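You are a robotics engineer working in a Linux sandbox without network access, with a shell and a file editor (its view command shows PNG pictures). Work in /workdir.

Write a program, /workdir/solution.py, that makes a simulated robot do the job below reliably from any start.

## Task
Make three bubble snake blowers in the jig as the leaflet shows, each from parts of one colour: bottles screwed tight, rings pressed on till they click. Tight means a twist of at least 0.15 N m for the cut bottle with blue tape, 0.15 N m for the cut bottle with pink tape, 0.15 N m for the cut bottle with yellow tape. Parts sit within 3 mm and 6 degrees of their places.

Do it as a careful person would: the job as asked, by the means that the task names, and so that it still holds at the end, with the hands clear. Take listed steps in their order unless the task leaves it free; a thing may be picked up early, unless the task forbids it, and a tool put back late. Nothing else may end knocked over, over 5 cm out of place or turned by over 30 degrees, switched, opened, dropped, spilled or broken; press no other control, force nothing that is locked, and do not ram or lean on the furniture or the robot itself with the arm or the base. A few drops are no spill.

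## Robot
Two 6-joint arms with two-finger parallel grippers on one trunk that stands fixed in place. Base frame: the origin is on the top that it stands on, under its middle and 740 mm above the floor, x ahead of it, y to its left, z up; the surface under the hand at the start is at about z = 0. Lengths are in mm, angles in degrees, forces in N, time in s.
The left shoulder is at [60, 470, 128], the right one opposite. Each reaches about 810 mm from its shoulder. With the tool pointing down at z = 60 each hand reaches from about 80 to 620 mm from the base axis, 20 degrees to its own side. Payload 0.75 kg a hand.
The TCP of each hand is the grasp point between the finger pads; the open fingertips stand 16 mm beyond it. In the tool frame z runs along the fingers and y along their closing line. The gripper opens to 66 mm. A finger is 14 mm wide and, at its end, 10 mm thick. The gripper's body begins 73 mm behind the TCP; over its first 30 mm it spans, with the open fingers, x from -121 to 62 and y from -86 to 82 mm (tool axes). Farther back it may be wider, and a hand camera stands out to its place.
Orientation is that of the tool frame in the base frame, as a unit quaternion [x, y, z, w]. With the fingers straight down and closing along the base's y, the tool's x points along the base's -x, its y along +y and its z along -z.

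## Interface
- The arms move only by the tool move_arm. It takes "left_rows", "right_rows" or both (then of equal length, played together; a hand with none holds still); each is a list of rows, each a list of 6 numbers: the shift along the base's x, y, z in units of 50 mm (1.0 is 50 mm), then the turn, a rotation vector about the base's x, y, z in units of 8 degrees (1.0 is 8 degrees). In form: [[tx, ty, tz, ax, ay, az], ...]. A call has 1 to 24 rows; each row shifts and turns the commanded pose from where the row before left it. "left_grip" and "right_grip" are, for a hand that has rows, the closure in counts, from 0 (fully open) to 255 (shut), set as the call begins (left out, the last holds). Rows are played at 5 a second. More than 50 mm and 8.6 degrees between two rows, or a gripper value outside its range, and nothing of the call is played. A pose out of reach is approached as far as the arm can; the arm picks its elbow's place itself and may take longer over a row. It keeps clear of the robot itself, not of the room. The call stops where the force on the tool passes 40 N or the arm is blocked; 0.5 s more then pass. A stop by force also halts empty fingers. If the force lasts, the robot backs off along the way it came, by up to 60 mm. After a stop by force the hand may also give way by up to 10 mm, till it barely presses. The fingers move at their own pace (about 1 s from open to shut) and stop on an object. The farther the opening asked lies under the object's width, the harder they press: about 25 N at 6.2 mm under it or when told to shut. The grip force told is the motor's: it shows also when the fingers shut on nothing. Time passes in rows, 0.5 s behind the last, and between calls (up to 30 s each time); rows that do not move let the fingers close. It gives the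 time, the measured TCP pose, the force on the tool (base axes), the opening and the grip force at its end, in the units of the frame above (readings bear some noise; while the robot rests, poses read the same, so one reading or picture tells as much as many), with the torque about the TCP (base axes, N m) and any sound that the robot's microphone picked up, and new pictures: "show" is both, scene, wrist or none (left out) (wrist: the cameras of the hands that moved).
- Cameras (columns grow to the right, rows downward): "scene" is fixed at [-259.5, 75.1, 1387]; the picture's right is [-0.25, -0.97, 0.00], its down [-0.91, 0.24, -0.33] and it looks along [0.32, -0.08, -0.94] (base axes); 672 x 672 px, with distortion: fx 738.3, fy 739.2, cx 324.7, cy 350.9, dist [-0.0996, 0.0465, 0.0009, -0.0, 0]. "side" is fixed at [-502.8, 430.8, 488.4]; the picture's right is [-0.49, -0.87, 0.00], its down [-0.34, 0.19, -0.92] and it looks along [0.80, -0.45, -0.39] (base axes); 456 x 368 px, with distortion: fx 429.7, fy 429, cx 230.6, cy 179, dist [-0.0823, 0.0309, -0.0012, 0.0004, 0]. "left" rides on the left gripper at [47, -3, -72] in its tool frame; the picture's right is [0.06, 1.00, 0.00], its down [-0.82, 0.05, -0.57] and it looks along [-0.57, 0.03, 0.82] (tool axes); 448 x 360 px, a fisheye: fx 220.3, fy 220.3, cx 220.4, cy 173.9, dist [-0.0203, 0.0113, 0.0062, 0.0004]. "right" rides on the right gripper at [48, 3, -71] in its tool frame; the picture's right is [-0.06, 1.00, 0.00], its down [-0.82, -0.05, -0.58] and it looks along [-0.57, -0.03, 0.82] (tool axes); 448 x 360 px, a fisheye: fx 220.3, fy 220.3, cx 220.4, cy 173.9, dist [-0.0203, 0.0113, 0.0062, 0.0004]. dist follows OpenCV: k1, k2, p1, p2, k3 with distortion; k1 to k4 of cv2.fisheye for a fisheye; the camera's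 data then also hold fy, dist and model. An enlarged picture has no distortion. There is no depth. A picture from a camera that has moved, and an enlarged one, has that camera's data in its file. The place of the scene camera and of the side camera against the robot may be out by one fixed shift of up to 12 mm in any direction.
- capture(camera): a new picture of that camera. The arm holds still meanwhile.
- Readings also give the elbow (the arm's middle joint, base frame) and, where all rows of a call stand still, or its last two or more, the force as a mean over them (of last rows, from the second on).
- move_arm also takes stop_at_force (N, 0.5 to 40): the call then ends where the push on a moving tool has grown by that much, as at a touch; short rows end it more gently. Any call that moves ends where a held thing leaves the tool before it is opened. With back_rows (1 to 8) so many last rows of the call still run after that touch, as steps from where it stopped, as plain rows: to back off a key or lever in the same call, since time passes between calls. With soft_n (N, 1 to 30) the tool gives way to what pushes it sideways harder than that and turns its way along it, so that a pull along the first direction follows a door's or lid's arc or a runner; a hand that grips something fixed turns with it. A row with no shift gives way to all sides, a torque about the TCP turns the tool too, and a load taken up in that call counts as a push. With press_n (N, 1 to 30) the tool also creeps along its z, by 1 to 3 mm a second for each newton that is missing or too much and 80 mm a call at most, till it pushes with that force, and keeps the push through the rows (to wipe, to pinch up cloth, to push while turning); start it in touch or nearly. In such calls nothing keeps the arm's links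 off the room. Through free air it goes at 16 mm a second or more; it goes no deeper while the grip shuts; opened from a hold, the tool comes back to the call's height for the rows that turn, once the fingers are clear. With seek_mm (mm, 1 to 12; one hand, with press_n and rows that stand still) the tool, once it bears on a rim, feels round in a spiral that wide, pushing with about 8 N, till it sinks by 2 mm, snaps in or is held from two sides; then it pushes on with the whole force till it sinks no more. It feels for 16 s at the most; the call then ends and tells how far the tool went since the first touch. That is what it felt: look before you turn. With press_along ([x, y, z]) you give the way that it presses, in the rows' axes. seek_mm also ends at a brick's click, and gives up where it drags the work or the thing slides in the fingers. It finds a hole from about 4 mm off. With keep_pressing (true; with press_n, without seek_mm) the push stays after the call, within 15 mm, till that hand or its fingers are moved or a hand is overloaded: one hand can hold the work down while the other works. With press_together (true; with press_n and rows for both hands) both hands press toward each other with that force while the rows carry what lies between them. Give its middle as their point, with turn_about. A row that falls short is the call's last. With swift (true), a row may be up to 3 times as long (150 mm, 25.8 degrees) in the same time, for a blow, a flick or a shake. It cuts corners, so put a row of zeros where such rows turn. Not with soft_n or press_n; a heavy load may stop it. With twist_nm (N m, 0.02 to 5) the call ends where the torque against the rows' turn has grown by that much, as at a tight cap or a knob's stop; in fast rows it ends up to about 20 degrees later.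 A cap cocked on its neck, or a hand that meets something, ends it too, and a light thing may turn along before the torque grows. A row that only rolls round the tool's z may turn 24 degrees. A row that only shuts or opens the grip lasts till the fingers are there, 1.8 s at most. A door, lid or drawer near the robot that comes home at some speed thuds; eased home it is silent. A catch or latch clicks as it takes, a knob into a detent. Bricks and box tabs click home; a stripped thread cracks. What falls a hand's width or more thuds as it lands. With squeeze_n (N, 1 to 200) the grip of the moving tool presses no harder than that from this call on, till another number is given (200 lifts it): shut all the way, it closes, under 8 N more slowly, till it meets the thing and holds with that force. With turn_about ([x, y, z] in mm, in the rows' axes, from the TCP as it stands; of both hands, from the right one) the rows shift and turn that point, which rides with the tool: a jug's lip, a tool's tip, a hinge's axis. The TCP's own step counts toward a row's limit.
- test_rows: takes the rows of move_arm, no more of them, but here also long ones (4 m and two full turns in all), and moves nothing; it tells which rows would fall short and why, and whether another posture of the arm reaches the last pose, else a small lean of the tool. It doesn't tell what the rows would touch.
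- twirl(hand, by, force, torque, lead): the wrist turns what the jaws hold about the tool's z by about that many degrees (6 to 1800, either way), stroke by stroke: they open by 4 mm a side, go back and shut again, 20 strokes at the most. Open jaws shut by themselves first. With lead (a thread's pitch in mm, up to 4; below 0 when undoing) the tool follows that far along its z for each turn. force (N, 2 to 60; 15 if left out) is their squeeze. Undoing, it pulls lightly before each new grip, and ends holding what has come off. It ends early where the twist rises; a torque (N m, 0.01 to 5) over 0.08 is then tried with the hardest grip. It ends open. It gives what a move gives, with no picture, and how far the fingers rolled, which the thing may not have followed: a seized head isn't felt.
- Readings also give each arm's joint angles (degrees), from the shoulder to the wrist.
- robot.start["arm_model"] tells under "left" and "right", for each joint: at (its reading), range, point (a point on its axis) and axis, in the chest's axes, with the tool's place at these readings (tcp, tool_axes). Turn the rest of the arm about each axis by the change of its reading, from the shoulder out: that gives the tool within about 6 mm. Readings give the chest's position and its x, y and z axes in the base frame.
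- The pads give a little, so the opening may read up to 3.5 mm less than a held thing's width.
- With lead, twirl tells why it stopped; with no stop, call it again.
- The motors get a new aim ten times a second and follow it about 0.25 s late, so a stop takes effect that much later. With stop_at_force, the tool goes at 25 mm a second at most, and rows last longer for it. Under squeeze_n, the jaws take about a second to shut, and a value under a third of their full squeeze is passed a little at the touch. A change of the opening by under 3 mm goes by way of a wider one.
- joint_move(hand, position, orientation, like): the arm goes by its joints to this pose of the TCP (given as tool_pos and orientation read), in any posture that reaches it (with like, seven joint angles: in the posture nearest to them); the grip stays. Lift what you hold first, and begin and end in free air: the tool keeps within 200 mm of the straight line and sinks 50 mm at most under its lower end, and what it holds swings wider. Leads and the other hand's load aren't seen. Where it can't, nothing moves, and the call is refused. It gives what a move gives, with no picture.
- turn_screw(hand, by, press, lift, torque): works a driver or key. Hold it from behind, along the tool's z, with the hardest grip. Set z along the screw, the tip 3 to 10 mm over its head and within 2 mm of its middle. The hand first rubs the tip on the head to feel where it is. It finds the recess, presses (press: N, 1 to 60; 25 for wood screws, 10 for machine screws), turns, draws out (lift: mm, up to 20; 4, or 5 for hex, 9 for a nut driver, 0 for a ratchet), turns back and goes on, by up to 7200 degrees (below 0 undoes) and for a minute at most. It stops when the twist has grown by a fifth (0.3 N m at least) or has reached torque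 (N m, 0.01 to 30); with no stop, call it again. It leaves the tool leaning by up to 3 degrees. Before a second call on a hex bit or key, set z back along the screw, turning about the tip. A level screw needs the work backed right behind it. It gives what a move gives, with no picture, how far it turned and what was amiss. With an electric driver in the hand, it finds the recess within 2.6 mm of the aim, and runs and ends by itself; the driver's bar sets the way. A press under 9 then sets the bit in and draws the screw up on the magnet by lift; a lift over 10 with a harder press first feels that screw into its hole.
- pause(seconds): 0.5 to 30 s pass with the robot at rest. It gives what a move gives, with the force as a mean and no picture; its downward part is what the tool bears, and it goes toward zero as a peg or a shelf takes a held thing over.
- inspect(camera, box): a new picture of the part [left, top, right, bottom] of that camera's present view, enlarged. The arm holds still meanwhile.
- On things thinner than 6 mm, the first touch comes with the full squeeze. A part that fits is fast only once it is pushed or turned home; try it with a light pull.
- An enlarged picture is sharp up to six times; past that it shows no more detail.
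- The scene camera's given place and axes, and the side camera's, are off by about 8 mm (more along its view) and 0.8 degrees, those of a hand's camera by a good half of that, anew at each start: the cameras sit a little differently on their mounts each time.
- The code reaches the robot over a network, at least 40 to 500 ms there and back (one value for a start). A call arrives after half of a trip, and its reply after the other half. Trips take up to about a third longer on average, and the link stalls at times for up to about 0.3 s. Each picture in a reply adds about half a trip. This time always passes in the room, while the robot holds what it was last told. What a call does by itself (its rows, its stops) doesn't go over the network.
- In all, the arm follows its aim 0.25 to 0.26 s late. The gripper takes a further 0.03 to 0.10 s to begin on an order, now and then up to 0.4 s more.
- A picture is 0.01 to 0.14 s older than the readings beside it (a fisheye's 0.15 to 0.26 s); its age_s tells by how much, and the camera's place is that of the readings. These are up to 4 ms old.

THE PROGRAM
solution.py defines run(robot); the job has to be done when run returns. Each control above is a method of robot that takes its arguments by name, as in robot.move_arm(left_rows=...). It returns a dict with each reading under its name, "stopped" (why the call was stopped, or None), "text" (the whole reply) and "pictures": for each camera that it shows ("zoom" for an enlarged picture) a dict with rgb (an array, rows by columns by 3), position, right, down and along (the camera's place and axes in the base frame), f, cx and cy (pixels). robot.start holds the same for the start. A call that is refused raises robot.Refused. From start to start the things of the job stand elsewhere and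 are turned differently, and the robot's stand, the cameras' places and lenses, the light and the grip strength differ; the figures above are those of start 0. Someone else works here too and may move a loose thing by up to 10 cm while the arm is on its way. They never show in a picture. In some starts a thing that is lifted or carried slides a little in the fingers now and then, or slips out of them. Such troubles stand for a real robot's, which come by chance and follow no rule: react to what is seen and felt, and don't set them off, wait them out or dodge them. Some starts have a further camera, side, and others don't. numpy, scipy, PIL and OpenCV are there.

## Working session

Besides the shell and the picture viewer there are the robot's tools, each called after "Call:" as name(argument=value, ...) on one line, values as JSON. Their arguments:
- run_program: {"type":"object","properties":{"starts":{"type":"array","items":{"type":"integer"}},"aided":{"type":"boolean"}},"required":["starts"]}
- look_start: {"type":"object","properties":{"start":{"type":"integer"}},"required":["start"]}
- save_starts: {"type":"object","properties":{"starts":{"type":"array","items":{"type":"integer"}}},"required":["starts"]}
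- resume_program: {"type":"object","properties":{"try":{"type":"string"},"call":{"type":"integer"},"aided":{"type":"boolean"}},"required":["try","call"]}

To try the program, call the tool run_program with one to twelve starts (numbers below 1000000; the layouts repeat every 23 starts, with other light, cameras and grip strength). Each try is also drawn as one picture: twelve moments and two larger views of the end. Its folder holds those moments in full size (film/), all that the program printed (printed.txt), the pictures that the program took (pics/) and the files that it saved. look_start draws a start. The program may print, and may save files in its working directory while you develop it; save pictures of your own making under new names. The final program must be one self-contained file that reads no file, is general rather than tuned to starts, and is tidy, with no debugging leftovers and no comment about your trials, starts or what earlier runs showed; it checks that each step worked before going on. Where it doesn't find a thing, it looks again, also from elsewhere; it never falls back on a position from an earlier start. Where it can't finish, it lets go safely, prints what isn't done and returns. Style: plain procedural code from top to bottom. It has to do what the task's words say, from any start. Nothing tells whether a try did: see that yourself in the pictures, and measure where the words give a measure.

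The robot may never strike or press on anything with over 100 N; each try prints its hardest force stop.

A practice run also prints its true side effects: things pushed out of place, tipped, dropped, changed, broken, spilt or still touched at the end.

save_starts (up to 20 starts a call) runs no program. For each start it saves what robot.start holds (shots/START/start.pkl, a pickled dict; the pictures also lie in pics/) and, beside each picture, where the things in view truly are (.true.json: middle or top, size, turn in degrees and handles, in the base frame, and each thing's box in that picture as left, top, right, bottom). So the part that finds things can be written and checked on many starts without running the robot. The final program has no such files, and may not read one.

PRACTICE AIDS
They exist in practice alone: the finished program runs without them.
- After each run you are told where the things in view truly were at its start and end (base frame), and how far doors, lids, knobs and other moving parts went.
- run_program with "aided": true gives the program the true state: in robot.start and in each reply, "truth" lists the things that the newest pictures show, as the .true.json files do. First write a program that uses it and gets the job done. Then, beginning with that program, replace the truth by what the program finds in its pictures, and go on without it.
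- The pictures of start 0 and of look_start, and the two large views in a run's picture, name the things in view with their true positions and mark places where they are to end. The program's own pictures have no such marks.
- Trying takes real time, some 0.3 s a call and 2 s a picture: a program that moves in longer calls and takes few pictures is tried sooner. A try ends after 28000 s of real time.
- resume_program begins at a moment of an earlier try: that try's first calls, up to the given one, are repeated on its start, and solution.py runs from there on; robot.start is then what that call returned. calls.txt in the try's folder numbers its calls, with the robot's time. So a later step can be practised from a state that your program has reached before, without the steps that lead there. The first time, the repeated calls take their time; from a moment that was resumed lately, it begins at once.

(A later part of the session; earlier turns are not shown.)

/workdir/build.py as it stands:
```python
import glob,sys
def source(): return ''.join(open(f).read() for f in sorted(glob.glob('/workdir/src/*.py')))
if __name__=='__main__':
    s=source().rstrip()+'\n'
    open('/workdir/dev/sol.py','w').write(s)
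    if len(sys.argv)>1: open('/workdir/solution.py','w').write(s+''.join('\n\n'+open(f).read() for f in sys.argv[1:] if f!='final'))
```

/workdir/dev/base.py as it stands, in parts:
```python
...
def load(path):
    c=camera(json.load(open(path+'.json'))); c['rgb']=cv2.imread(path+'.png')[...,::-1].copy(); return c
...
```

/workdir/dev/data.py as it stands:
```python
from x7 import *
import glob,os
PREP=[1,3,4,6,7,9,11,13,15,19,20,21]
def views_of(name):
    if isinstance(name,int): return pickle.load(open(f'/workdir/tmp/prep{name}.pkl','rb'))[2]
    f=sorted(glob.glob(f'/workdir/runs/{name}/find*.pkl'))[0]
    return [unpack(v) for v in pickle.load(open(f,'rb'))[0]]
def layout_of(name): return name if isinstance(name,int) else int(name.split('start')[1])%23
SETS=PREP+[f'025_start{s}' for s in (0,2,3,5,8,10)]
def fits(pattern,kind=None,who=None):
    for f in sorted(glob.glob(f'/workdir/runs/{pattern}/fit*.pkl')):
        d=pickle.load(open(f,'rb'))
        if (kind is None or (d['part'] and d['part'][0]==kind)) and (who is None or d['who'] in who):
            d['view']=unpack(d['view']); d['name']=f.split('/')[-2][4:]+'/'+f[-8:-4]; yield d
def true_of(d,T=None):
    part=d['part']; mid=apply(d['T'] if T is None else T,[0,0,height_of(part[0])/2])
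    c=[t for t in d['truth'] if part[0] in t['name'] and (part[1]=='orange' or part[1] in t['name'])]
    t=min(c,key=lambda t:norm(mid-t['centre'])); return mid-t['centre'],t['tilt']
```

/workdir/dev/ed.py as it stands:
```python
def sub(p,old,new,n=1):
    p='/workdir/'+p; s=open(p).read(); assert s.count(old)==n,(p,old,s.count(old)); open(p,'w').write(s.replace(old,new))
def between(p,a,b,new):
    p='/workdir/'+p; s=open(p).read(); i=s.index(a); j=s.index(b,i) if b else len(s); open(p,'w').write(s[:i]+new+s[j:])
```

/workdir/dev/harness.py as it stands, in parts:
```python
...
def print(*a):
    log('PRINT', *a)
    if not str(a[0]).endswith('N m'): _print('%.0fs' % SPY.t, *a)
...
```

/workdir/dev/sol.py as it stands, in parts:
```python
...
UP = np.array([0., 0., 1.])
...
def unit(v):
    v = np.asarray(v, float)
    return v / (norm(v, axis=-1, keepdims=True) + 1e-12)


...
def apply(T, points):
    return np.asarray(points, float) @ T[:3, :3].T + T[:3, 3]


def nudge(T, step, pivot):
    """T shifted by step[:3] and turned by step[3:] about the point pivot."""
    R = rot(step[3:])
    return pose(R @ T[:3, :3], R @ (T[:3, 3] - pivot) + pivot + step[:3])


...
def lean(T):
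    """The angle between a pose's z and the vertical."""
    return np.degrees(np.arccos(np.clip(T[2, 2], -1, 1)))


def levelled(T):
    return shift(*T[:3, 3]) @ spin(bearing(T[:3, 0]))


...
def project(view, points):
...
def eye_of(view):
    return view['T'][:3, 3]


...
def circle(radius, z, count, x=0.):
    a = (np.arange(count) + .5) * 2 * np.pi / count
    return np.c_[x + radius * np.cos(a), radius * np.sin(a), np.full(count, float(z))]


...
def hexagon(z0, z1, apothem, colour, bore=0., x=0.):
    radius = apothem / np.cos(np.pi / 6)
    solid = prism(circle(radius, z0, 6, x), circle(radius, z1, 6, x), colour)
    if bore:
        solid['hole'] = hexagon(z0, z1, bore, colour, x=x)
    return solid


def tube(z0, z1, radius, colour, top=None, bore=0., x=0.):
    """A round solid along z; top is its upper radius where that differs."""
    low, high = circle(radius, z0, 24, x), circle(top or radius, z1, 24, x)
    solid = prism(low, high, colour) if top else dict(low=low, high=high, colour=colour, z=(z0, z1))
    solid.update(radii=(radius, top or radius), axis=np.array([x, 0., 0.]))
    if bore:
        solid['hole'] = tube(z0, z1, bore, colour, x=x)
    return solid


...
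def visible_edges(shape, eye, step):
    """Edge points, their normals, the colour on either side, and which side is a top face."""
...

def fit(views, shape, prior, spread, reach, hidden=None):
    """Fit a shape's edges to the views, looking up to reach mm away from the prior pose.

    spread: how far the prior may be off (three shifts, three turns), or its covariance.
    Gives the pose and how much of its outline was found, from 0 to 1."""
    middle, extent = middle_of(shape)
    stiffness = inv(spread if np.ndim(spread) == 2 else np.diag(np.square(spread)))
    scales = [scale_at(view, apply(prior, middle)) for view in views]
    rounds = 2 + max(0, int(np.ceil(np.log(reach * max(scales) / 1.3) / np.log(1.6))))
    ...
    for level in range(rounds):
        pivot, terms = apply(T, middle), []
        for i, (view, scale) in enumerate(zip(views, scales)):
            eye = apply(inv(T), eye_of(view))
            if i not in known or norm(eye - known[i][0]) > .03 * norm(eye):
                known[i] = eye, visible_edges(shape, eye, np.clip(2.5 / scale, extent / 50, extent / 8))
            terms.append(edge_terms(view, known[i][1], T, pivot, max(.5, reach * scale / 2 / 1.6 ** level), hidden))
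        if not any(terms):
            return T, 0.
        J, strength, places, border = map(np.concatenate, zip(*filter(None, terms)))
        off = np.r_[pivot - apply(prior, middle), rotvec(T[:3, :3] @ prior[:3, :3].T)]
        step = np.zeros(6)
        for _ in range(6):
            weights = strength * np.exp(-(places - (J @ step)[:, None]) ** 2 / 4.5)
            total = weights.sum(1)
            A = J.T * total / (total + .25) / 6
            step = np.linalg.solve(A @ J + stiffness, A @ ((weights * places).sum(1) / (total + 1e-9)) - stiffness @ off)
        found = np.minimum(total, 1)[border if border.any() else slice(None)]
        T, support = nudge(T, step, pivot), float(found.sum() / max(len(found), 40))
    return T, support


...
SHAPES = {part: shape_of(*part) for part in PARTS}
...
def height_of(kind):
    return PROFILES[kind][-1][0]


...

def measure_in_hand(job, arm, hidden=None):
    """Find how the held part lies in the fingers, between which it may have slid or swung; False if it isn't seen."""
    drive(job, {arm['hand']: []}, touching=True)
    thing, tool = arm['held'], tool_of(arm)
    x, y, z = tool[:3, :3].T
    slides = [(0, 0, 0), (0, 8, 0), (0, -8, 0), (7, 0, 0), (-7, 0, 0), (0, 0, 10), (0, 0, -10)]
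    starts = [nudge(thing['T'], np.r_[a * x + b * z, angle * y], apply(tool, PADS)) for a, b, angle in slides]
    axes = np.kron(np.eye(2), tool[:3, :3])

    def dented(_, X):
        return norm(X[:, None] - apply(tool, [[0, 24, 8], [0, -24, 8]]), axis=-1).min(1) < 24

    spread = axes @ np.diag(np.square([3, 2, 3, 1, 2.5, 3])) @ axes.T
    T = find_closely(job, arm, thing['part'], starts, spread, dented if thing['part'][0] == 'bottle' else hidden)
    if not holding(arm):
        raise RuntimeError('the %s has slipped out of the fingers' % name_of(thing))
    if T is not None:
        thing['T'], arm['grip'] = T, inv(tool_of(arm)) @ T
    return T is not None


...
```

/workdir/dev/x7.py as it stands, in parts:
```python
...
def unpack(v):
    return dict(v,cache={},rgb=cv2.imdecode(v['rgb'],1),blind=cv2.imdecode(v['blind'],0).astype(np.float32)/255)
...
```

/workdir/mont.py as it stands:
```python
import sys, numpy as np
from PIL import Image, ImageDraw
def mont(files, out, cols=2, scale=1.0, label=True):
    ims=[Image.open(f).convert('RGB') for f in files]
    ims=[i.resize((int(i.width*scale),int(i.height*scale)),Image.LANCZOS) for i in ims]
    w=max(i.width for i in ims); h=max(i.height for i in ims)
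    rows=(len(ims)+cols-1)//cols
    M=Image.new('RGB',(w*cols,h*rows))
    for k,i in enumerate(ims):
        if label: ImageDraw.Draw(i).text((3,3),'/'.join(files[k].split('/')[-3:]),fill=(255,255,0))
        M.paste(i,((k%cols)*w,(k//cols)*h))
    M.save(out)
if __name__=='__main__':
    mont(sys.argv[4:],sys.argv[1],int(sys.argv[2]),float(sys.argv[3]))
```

View /workdir/tmp/m.png

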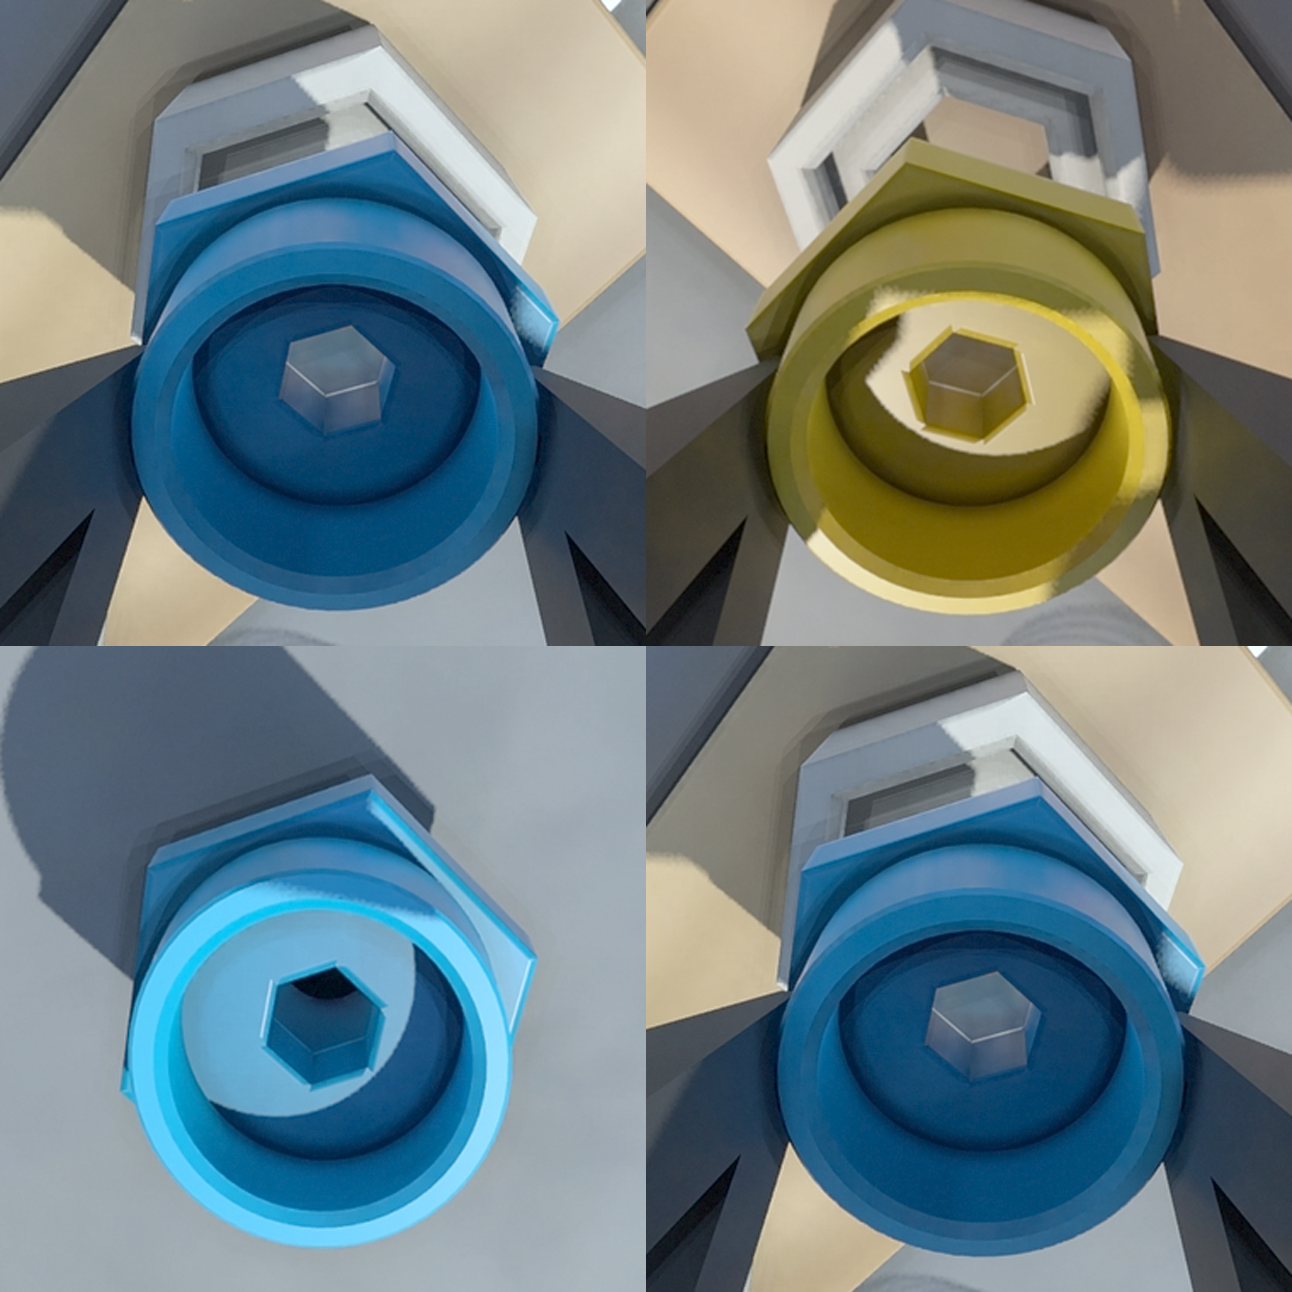

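```bash
cd /workdir && python3 - <<'EOF'
import sys; sys.path.insert(0,'/workdir/dev')
from ed import sub, between
p='src/b_shapes.py'
sub(p,'''def tube(z0, z1, radius, colour, top=None, bore=0., x=0.):
    """A round solid along z; top is its upper radius where that differs."""''','''def tube(z0, z1, radius, colour, top=None, bore=0., mouth=None, x=0.):
    """A round solid along z; top and mouth are its upper radius and its bore's where these differ."""''')
sub(p,"solid['hole'] = tube(z0, z1, bore, colour, x=x)","solid['hole'] = tube(z0, z1, bore, colour, mouth, x=x)")
EOF
python3 build.py; cd dev; cat x7.py | head -20; cat > t8.py <<'EOF'
from data import *
import sol
def model(c,p):
    R,bore,mouth,ch,top,hz,hole,ap,hz0=p
    return [tube(0, 1.4, 11.2, c), tube(1.4, 5.9, 11.2, c, top=8.6), tube(5.9, 20, 8.6, c), hexagon(hz0, hz, ap, c, hole),
            tube(hz, top-ch, R, c, bore=bore), tube(top-ch, top, R, c, bore=bore, mouth=mouth)]
P=[17.7,14.2,15.5,1.4,43.8,29.7,4.8,19,20]
if __name__=='__main__':
    ims=[]
    for n in ['026_start12/fit0080','026_start12/fit0042','026_start12/fit0058','026_start12/fit0095']:
        d=pickle.load(open('/workdir/runs/'+n+'.pkl','rb')); v=unpack(d['view']); sh=model(d['part'][1],P)
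        T,s=fit([v],sh,d['prior'],[3,3,3,.5,.5,3],4); print(n,s)
        im=(255*(v['rgb']/255.)**.6).astype(np.uint8); k=1.7; im=cv2.resize(im[40:420,34:414,::-1],None,fx=k,fy=k,interpolation=cv2.INTER_CUBIC)
        X=apply(T,visible_edges(sh,apply(inv(T),eye_of(v)),1.2)[0])
        for q in (project(v,X)-[34,40]+.5)*k-.5: cv2.circle(im,(int(q[0]*16),int(q[1]*16)),14,(0,0,255),-1,cv2.LINE_AA,4)
        ims.append(im)
    cv2.imwrite('/workdir/tmp/m.png',np.vstack([np.hstack(ims[:2]),np.hstack(ims[2:4])]))
EOF
OMP_NUM_THREADS=1 python3 t8.py
```

```text
from map import *
def unpack(v):
    return dict(v,cache={},rgb=cv2.imdecode(v['rgb'],1),blind=cv2.imdecode(v['blind'],0).astype(np.float32)/255)
def overlay(v,shapes):
    im=v['rgb'][...,::-1].copy()
    for shape,T in shapes:
        P=apply(T,visible_edges(shape,apply(inv(T),eye_of(v)),4)[0]); P=P[(P-eye_of(v))@v['T'][:3,2]>5]
        for p in project(v,P):
            if np.abs(p).max()<2000: cv2.circle(im,(int(p[0]*16),int(p[1]*16)),9,(0,255,0),-1,cv2.LINE_AA,4)
    return im
if __name__=='__main__':
    job=job_ck('025_start8'); views=[unpack(v) for v in pickle.load(open('/workdir/runs/025_start8/find0009.pkl','rb'))[0]]
    print(job['leaflet'][:3,3],bearing(job['leaflet'][:3,0]))
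    ims=[overlay(v,[(LEAFLET,job['leaflet'])]) for v in views]
    cv2.imwrite('/workdir/tmp/a.png',np.vstack([np.hstack([ims[i] for i in r]) for r in ((1,2,3),(4,5,6))]))
026_start12/fit0080 0.3568900249705067
026_start12/fit0042 0.3728761547601721
026_start12/fit0058 0.5789095592068044
026_start12/fit0095 0.5769206821659579
```

View /workdir/tmp/m.png

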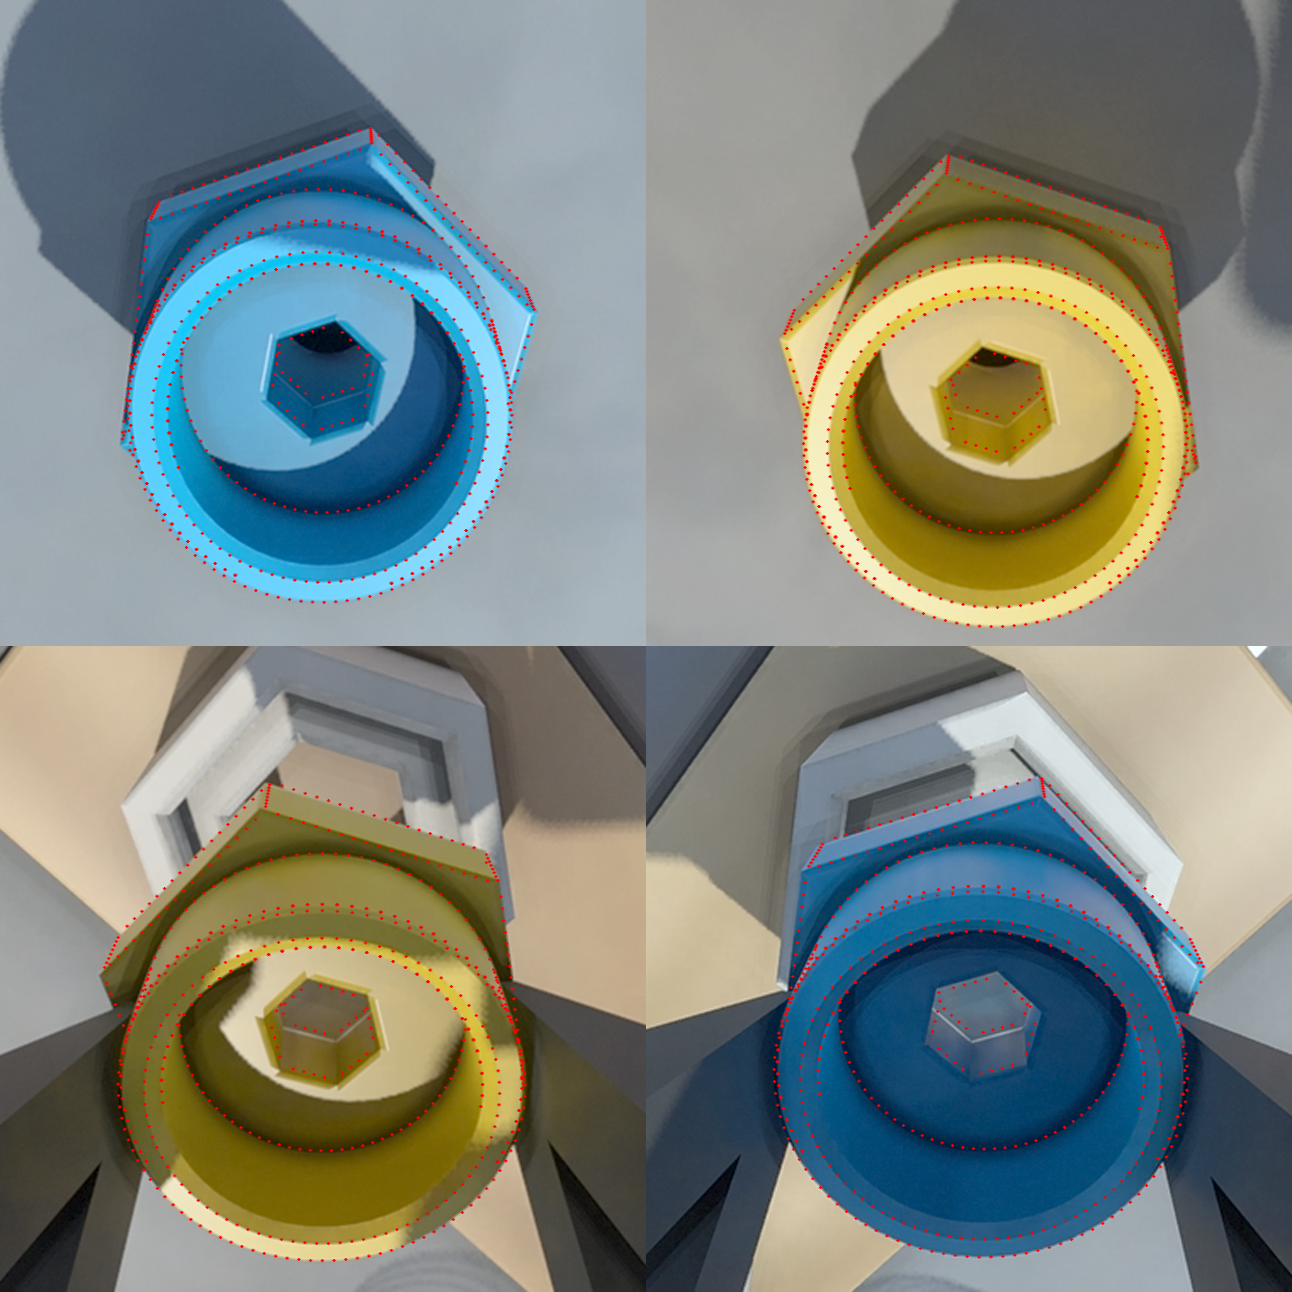

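```bash
cd /workdir && python3 - <<'EOF'
import sys; sys.path.insert(0,'/workdir/dev')
from ed import sub, between
p='src/b_shapes.py'
sub(p,'''def tube(z0, z1, radius, colour, top=None, bore=0., mouth=None, x=0.):
    """A round solid along z; top and mouth are its upper radius and its bore's where these differ."""''','''def tube(z0, z1, radius, colour, top=None, bore=0., x=0.):
    """A round solid along z; top is its upper radius where that differs."""''')
sub(p,"solid['hole'] = tube(z0, z1, bore, colour, mouth, x=x)","solid['hole'] = tube(z0, z1, bore, colour, x=x)")
EOF
python3 build.py; cd dev; cat > t8.py <<'EOF'
from data import *
import sol, inspect
exec(inspect.getsource(sol.fit).replace('def fit(','def fit2(').replace('return T, support','return T, support, float(np.minimum(total,1).mean())').replace('return T, 0.','return T, 0., 0.'))
def model(c,p):
    R,bore,mouth,ch,top,hz,hole,ap,hz0=p
    return [tube(0, 1.4, 11.2, c), tube(1.4, 5.9, 11.2, c, top=8.6), tube(5.9, 20, 8.6, c), hexagon(hz0, hz, ap, c, hole),
            tube(hz, top, R, c, bore=mouth), tube(hz, top-ch, 16, c, bore=bore)]
P=[17.7,14.2,15.6,1.4,43.8,29.7,5.,19,20]
if __name__=='__main__':
    A=np.arange(-12,29,4); print(A)
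    for d in fits('026_start1[26]','mouthpiece',('measure_in_hand',)):
        v=d['view']; e,tilt=true_of(d)
        if d['T'][2,3]<30: continue
        f=unit(v['T'][:3,2]*[1,1,0]); y=np.cross(UP,f); c=d['part'][1]
        for sh in (SHAPES[d['part']],model(c,P)):
            out=[]
            T0=levelled(d['T']); T0[:3,3]+=apply(d['T'],UP*38)-apply(T0,UP*38)
            for a in A:
                T,s,al=fit2([v],sh,nudge(T0,np.r_[0,0,0,a*y],apply(T0,UP*38)),[3,3,3,.7,.7,3],4); out.append((s,al))
            out=np.array(out); print(d['name'][5:],'true',tilt,'|',A[out.argmax(0)],(out[:,0]*100).astype(int),(out[:,1]*100).astype(int))
EOF
OMP_NUM_THREADS=1 python3 t8.py
```

```text
[-12  -8  -4   0   4   8  12  16  20  24  28]
12/0025 true 0 | [ 4 -8] [55 59 61 64 65 52 49 45 34 23 12] [26 27 24 24 25 18 18 18 15 11  7]
12/0025 true 0 | [ 0 -8] [56 61 61 62 58 56 47 46 38 22  9] [22 23 21 21 20 16 14 14 12  8  5]
12/0058 true 0 | [-12  -8] [68 67 64 61 52 50 44 33 34 30 24] [28 28 23 23 20 20 20 17 17 14 13]
12/0058 true 0 | [-8 -8] [65 65 61 58 49 47 38 33 32 28 27] [26 26 24 25 20 19 18 15 15 12 11]
12/0095 true 0 | [ 0 -8] [53 53 54 60 18 24 15 12 14 22 24] [26 27 26 23 14 14 10  9  9 12 13]
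12/0095 true 0 | [ 0 -4] [53 56 55 57 25 23 15 21 17 18 15] [22 23 23 20 13 11 10  9  8  8  8]
12/0110 true 24 | [28 24] [27 35 30 34 41 43 45 52 55 57 58] [14 17 15 16 18 19 19 19 20 27 27]
12/0110 true 24 | [24 24] [30 35 32 35 24 38 43 52 52 55 55] [12 14 13 14 13 14 16 15 17 21 21]
12/0122 true 29 | [24 28] [15 26 28 23 29 29 27 23 50 57 56] [ 8 13 13 10 14 14 14 13 22 27 27]
12/0122 true 29 | [24 28] [13 23 25 18 27 25 25 28 53 57 52] [ 7 11 11  9 12 12 10 10 19 24 25]
12/0132 true 26 | [28 28] [ 7  8 20 20 21 19 21 48 58 58 58] [ 6  7 11 12 12 10 11 23 29 30 30]
12/0132 true 26 | [28 28] [ 6 10 18 19 20 18 23 50 59 59 59] [ 5  7  9 10 10  8 10 23 27 30 31]
12/0162 true 1 | [ 0 -8] [52 56 45 66 60 15 11  8  6  6  5] [26 28 23 23 21 10  8  7  6  6  5]
12/0162 true 1 | [  0 -12] [52 42 61 63 56 48 16  9  4  6  5] [21 19 19 20 18 16  9  7  6  5  4]
12/0175 true 23 | [20 20] [15 13 10 38 31 32 38 47 64 62 50] [ 8  9 12 18 15 16 15 18 27 27 25]
12/0175 true 23 | [24 24] [16 11  8 37 34 34 38 52 54 56 51] [ 8  8 10 14 14 14 13 19 19 21 20]
12/0188 true 25 | [20 20] [ 2  2 11 13  7  9 14 25 57 54 54] [ 4  4  7  8  4  6  9 13 30 29 29]
12/0188 true 25 | [20 24] [ 1  2 11  8 13 14 16 23 55 54 53] [ 4  4  6  5  6  7  9 11 30 31 30]
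12/0199 true 21 | [16 20] [ 9  9 16 17 16 17 46 46 45 36 36] [ 5  5  8  9  9 11 34 34 35 31 32]
12/0199 true 21 | [12 16] [ 8  6 16 17 16 16 48 48 46 35 36] [ 5  4  6  8  9 10 33 33 33 31 32]
12/0226 true 1 | [ 0 -8] [52 58 67 68 63 48 37 32 26 15 11] [27 27 26 26 23 19 17 15 15  9  7]
12/0226 true 1 | [0 0] [52 58 61 63 58 49 45 38 30 13  9] [22 22 22 22 20 17 16 14 12  7  6]
16/0026 true 1 | [-4 -8] [54 64 72 67 67 50 49 33 27 21 13] [28 28 27 27 27 19 22 17 15 11  8]
16/0026 true 1 | [-8 -4] [56 74 65 59 59 58 42 50 31 23 16] [23 22 25 25 25 22 19 20 14 10  8]
16/0057 true 0 | [0 0] [51 61 65 65 65 38 40 24 20 13  8] [23 24 24 24 24 14 17 12 10  6  5]
16/0057 true 0 | [-8 -4] [60 64 60 60 60 42 33 37 21  5  5] [19 18 23 23 22 15 14 13  9  4  3]
16/0078 true 12 | [12 12] [52 47 46 52 56 65 65 64 44 37 28] [21 21 22 21 21 24 24 24 19 16 12]
16/0078 true 12 | [12 12] [53 52 47 53 61 58 61 61 59 36 28] [17 19 18 17 16 18 22 22 19 14 12]
16/0091 true 29 | [28 28] [24 22 24 15 17 14 16 18 43 58 59] [11 11 11  7  9  9 10  9 17 28 28]
16/0091 true 29 | [28 28] [22 20 25 20 20 18 15 20 48 57 59] [ 9  8 10  7  9  9  8  6 16 20 26]
16/0103 true 33 | [28 28] [18  7  7  7  9  9 19 18 22 54 64] [ 8  5  4  4  5  6 11 10 10 25 33]
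16/0103 true 33 | [28 28] [17  7  7  7  9  5 14 20 20 31 62] [ 7  4  4  4  5  4  6  8  7 11 34]
16/0143 true 1 | [-8  4] [49 67 57 56 56 48 39 30 29 20 15] [23 22 23 23 23 19 17 15 14 12  9]
16/0143 true 1 | [-8  4] [51 68 52 54 54 49 45 35 27 19 15] [19 20 23 23 23 18 17 15 12  9  8]
16/0170 true 95 | [28 28] [ 2  2  3  8 14 16 15 16 20 25 28] [ 2  2  2  3  5  5  6  6  7 10 12]
16/0170 true 95 | [28 28] [ 2  2  2  8 15 15 15 15 21 25 29] [2 2 2 2 4 4 5 5 7 7 9]
16/0200 true 1 | [4 4] [30 45 47 48 50 39 26 20 18 16 12] [19 29 28 29 29 24 17 15 14 12 10]
16/0200 true 1 | [8 0] [48 53 54 54 54 54 23 21 19 18 12] [29 35 35 35 34 34 14 16 15 14 11]
```

```bash
cd /workdir/dev && cat > t9.py <<'EOF'
from data import *
import collections
pk=None; S=collections.defaultdict(list)
for d in fits(sys.argv[1],None,('measure_in_hand','pick')):
    if d['who']=='pick': pk=d; continue
    if pk is None or pk['part']!=d['part']: continue
    e0,t0=true_of(pk); e1,t1=true_of(d,d['prior']); v=d['view']
    f=unit(v['T'][:3,2]*[1,1,0]); B=np.array([f,np.cross(UP,f),UP])
    m=B@(apply(d['T'],UP*height_of(d['part'][0])/2)-apply(d['prior'],UP*height_of(d['part'][0])/2))
    S[d['part'][0]].append(np.r_[m,e0[2]-e1[2],t1-lean(d['prior'])])
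    if abs(e0[2]-e1[2])>3 or abs(t1-lean(d['prior']))>3.5 or norm(m[:2])>3.5: print(d['name'],d['part'],'true dz %.1f'%(e0[2]-e1[2]),'tilt',t1,'prior %.0f'%lean(d['prior']),'est %.0f'%lean(d['T']),'moved',m)
    pk=None
for k,a in S.items(): print(k,len(a),np.mean(a,0),np.std(a,0))
EOF
OMP_NUM_THREADS=1 python3 t9.py '02[56]*'
```

```text
start10/0055 ('mouthpiece', 'blue') true dz -3.5 tilt 0 prior 1 est 1 moved [-0.5  0.5  0.9]
start10/0107 ('valve', 'orange') true dz 3.7 tilt 2 prior 0 est 2 moved [0.2 0.8 2.8]
start10/0398 ('bottle', 'blue') true dz -6.2 tilt 0 prior 0 est 1 moved [-0.5  0.7 -7.5]
start3/0057 ('mouthpiece', 'pink') true dz 0.4 tilt 7 prior 2 est 3 moved [ 0.4 -0.1  0.4]
start3/0148 ('valve', 'orange') true dz 3.1 tilt 1 prior 0 est 1 moved [1.8 0.  2.7]
start3/0177 ('valve', 'orange') true dz -4.1 tilt 2 prior 2 est 1 moved [-1.8  0.2 -3.2]
start3/0205 ('bottle', 'blue') true dz 20.3 tilt 179 prior 2 est 2 moved [ 2.2  0.7 -1.6]
start5/0092 ('mouthpiece', 'pink') true dz 2.5 tilt 1 prior 0 est 0 moved [-4.7 -0.1  5.3]
start5/0268 ('valve', 'orange') true dz 5.4 tilt 1 prior 1 est 1 moved [-2.2  0.9  5.4]
start5/0352 ('valve', 'orange') true dz 3.2 tilt 1 prior 0 est 1 moved [ 4.9 -0.7  4. ]
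start12/0868 ('ring', 'pink') true dz 3.2 tilt 1 prior 1 est 3 moved [0.4 0.3 1.8]
start14/0115 ('mouthpiece', 'yellow') true dz -3.8 tilt 2 prior 2 est 1 moved [0.6 1.1 0.7]
start14/0148 ('mouthpiece', 'yellow') true dz 0.6 tilt 152 prior 1 est 5 moved [ 1.2  0.9 -1.5]
start16/0200 ('mouthpiece', 'pink') true dz -5.0 tilt 1 prior 1 est 1 moved [-0.4 -0.  -0.4]
start16/0330 ('valve', 'orange') true dz 3.5 tilt 0 prior 1 est 1 moved [-0.1 -0.1  1.5]
start16/0415 ('bottle', 'pink') true dz -3.0 tilt 1 prior 1 est 1 moved [ 1.   1.  -4.3]
start18/0025 ('mouthpiece', 'blue') true dz -3.5 tilt 1 prior 0 est 3 moved [ 0.6  0.9 -2.5]
start18/0369 ('bottle', 'yellow') true dz -4.1 tilt 1 prior 0 est 2 moved [ 2.7 -0.5 -4.3]
start18/0530 ('hood', 'blue') true dz 3.5 tilt 0 prior 1 est 3 moved [0.2 0.4 0.9]
start18/0559 ('ring', 'yellow') true dz 3.5 tilt 1 prior 0 est 1 moved [-3.2  0.1  1.3]
start18/0586 ('ring', 'pink') true dz -3.2 tilt 1 prior 1 est 0 moved [ 0.2  0.5 -2.1]
start22/0037 ('mouthpiece', 'yellow') true dz 3.5 tilt 1 prior 0 est 0 moved [-0.9  0.6  1.5]
start22/0109 ('mouthpiece', 'pink') true dz 3.4 tilt 1 prior 1 est 1 moved [-0.5  0.3  1.9]
start22/0140 ('valve', 'orange') true dz 4.9 tilt 1 prior 0 est 1 moved [0.1 1.  3.3]
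start22/0171 ('valve', 'orange') true dz 3.4 tilt 1 prior 1 est 0 moved [0.  0.6 2.1]
mouthpiece 42 [-0.3  0.3  0.6  0.1  3.8] [ 1.3  0.7  1.6  1.9 23.1]
valve 37 [-0.1  0.5  1.7  1.2  1. ] [1.4 0.7 1.7 2.  0.9]
bottle 60 [ 0.9  0.3 -2.   0.7  3.1] [ 1.1  0.7  1.7  3.1 22.7]
hood 22 [0.1 0.1 0.5 1.2 0.4] [1.  0.4 0.9 0.9 0.6]
ring 17 [-0.5 -0.2  0.6  0.3  0.3] [1.1 0.8 1.2 2.  0.7]
```

```bash
cd /workdir && grep -h "stays_at \(valve\|hood\|bottle\|ring\)" runs/026*/log.txt | awk '{print $3,$4,$5,$7,$9}' | sort | awk '{printf "%s%s", $0, (NR%4?" | ":"\n")}'; python3 mont.py tmp/m.png 4 0.7 runs/026_start12/fit0422.jpg $(for s in 12 16 17 18 22; do grep "stays_at valve" runs/026_start$s/log.txt | awk '{print "runs/026_start'$s'/"$1".jpg"}'; done | sed -n '1p;4p;5p;6p;8p;11p;14p')
```

```text
bottle-blue ok n1 0.29 0.36 | bottle-blue ok n1 0.29 0.39 | bottle-blue ok n1 0.32 0.33 | bottle-blue ok n5 0.24 0.17
bottle-blue ok n5 0.26 0.22 | bottle-pink ok n1 0.26 0.38 | bottle-pink ok n1 0.27 0.41 | bottle-pink ok n1 0.29 0.36
bottle-pink ok n1 0.29 0.44 | bottle-pink ok n1 0.31 0.40 | bottle-yellow ok n1 0.27 0.52 | bottle-yellow ok n1 0.28 0.34
bottle-yellow ok n5 0.21 0.26 | bottle-yellow ok n5 0.23 0.45 | bottle-yellow ok n5 0.26 0.32 | hood-blue ok n1 0.42 0.95
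hood-blue ok n1 0.45 0.96 | hood-blue ok n1 0.49 0.97 | hood-blue ok n1 0.71 0.98 | hood-blue ok n5 0.36 0.95
hood-pink ok n1 0.39 0.97 | hood-pink ok n1 0.40 0.96 | hood-pink ok n1 0.45 0.97 | hood-pink ok n1 0.54 0.96
hood-pink ok n5 0.45 0.86 | hood-yellow ok n1 0.43 0.97 | hood-yellow ok n1 0.44 0.97 | hood-yellow ok n1 0.47 0.95
hood-yellow ok n1 0.47 0.97 | hood-yellow ok n1 0.49 0.97 | ring-blue ok n5 0.30 0.72 | ring-blue ok n5 0.32 0.65
ring-blue ok n5 0.40 0.59 | ring-blue ok n5 0.43 0.64 | ring-pink ok n5 0.31 0.73 | ring-pink ok n5 0.34 0.59
ring-pink ok n5 0.36 0.63 | ring-pink ok n5 0.39 0.56 | ring-yellow ok n5 0.29 0.63 | ring-yellow ok n5 0.33 0.66
ring-yellow ok n5 0.34 0.69 | ring-yellow ok n5 0.36 0.70 | ring-yellow ok n5 0.37 0.67 | valve-orange NONE n5 0.13 0.55
valve-orange ok n1 0.49 0.85 | valve-orange ok n1 0.57 0.82 | valve-orange ok n1 0.61 0.93 | valve-orange ok n5 0.31 0.61
valve-orange ok n5 0.31 0.74 | valve-orange ok n5 0.32 0.61 | valve-orange ok n5 0.34 0.69 | valve-orange ok n5 0.35 0.65
valve-orange ok n5 0.35 0.66 | valve-orange ok n5 0.36 0.80 | valve-orange ok n5 0.40 0.70 | valve-orange ok n5 0.42 0.86
valve-orange ok n5 0.44 0.64 | valve-orange ok n5 0.44 0.78 | valve-orange ok n5 0.53 0.64 | 
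```

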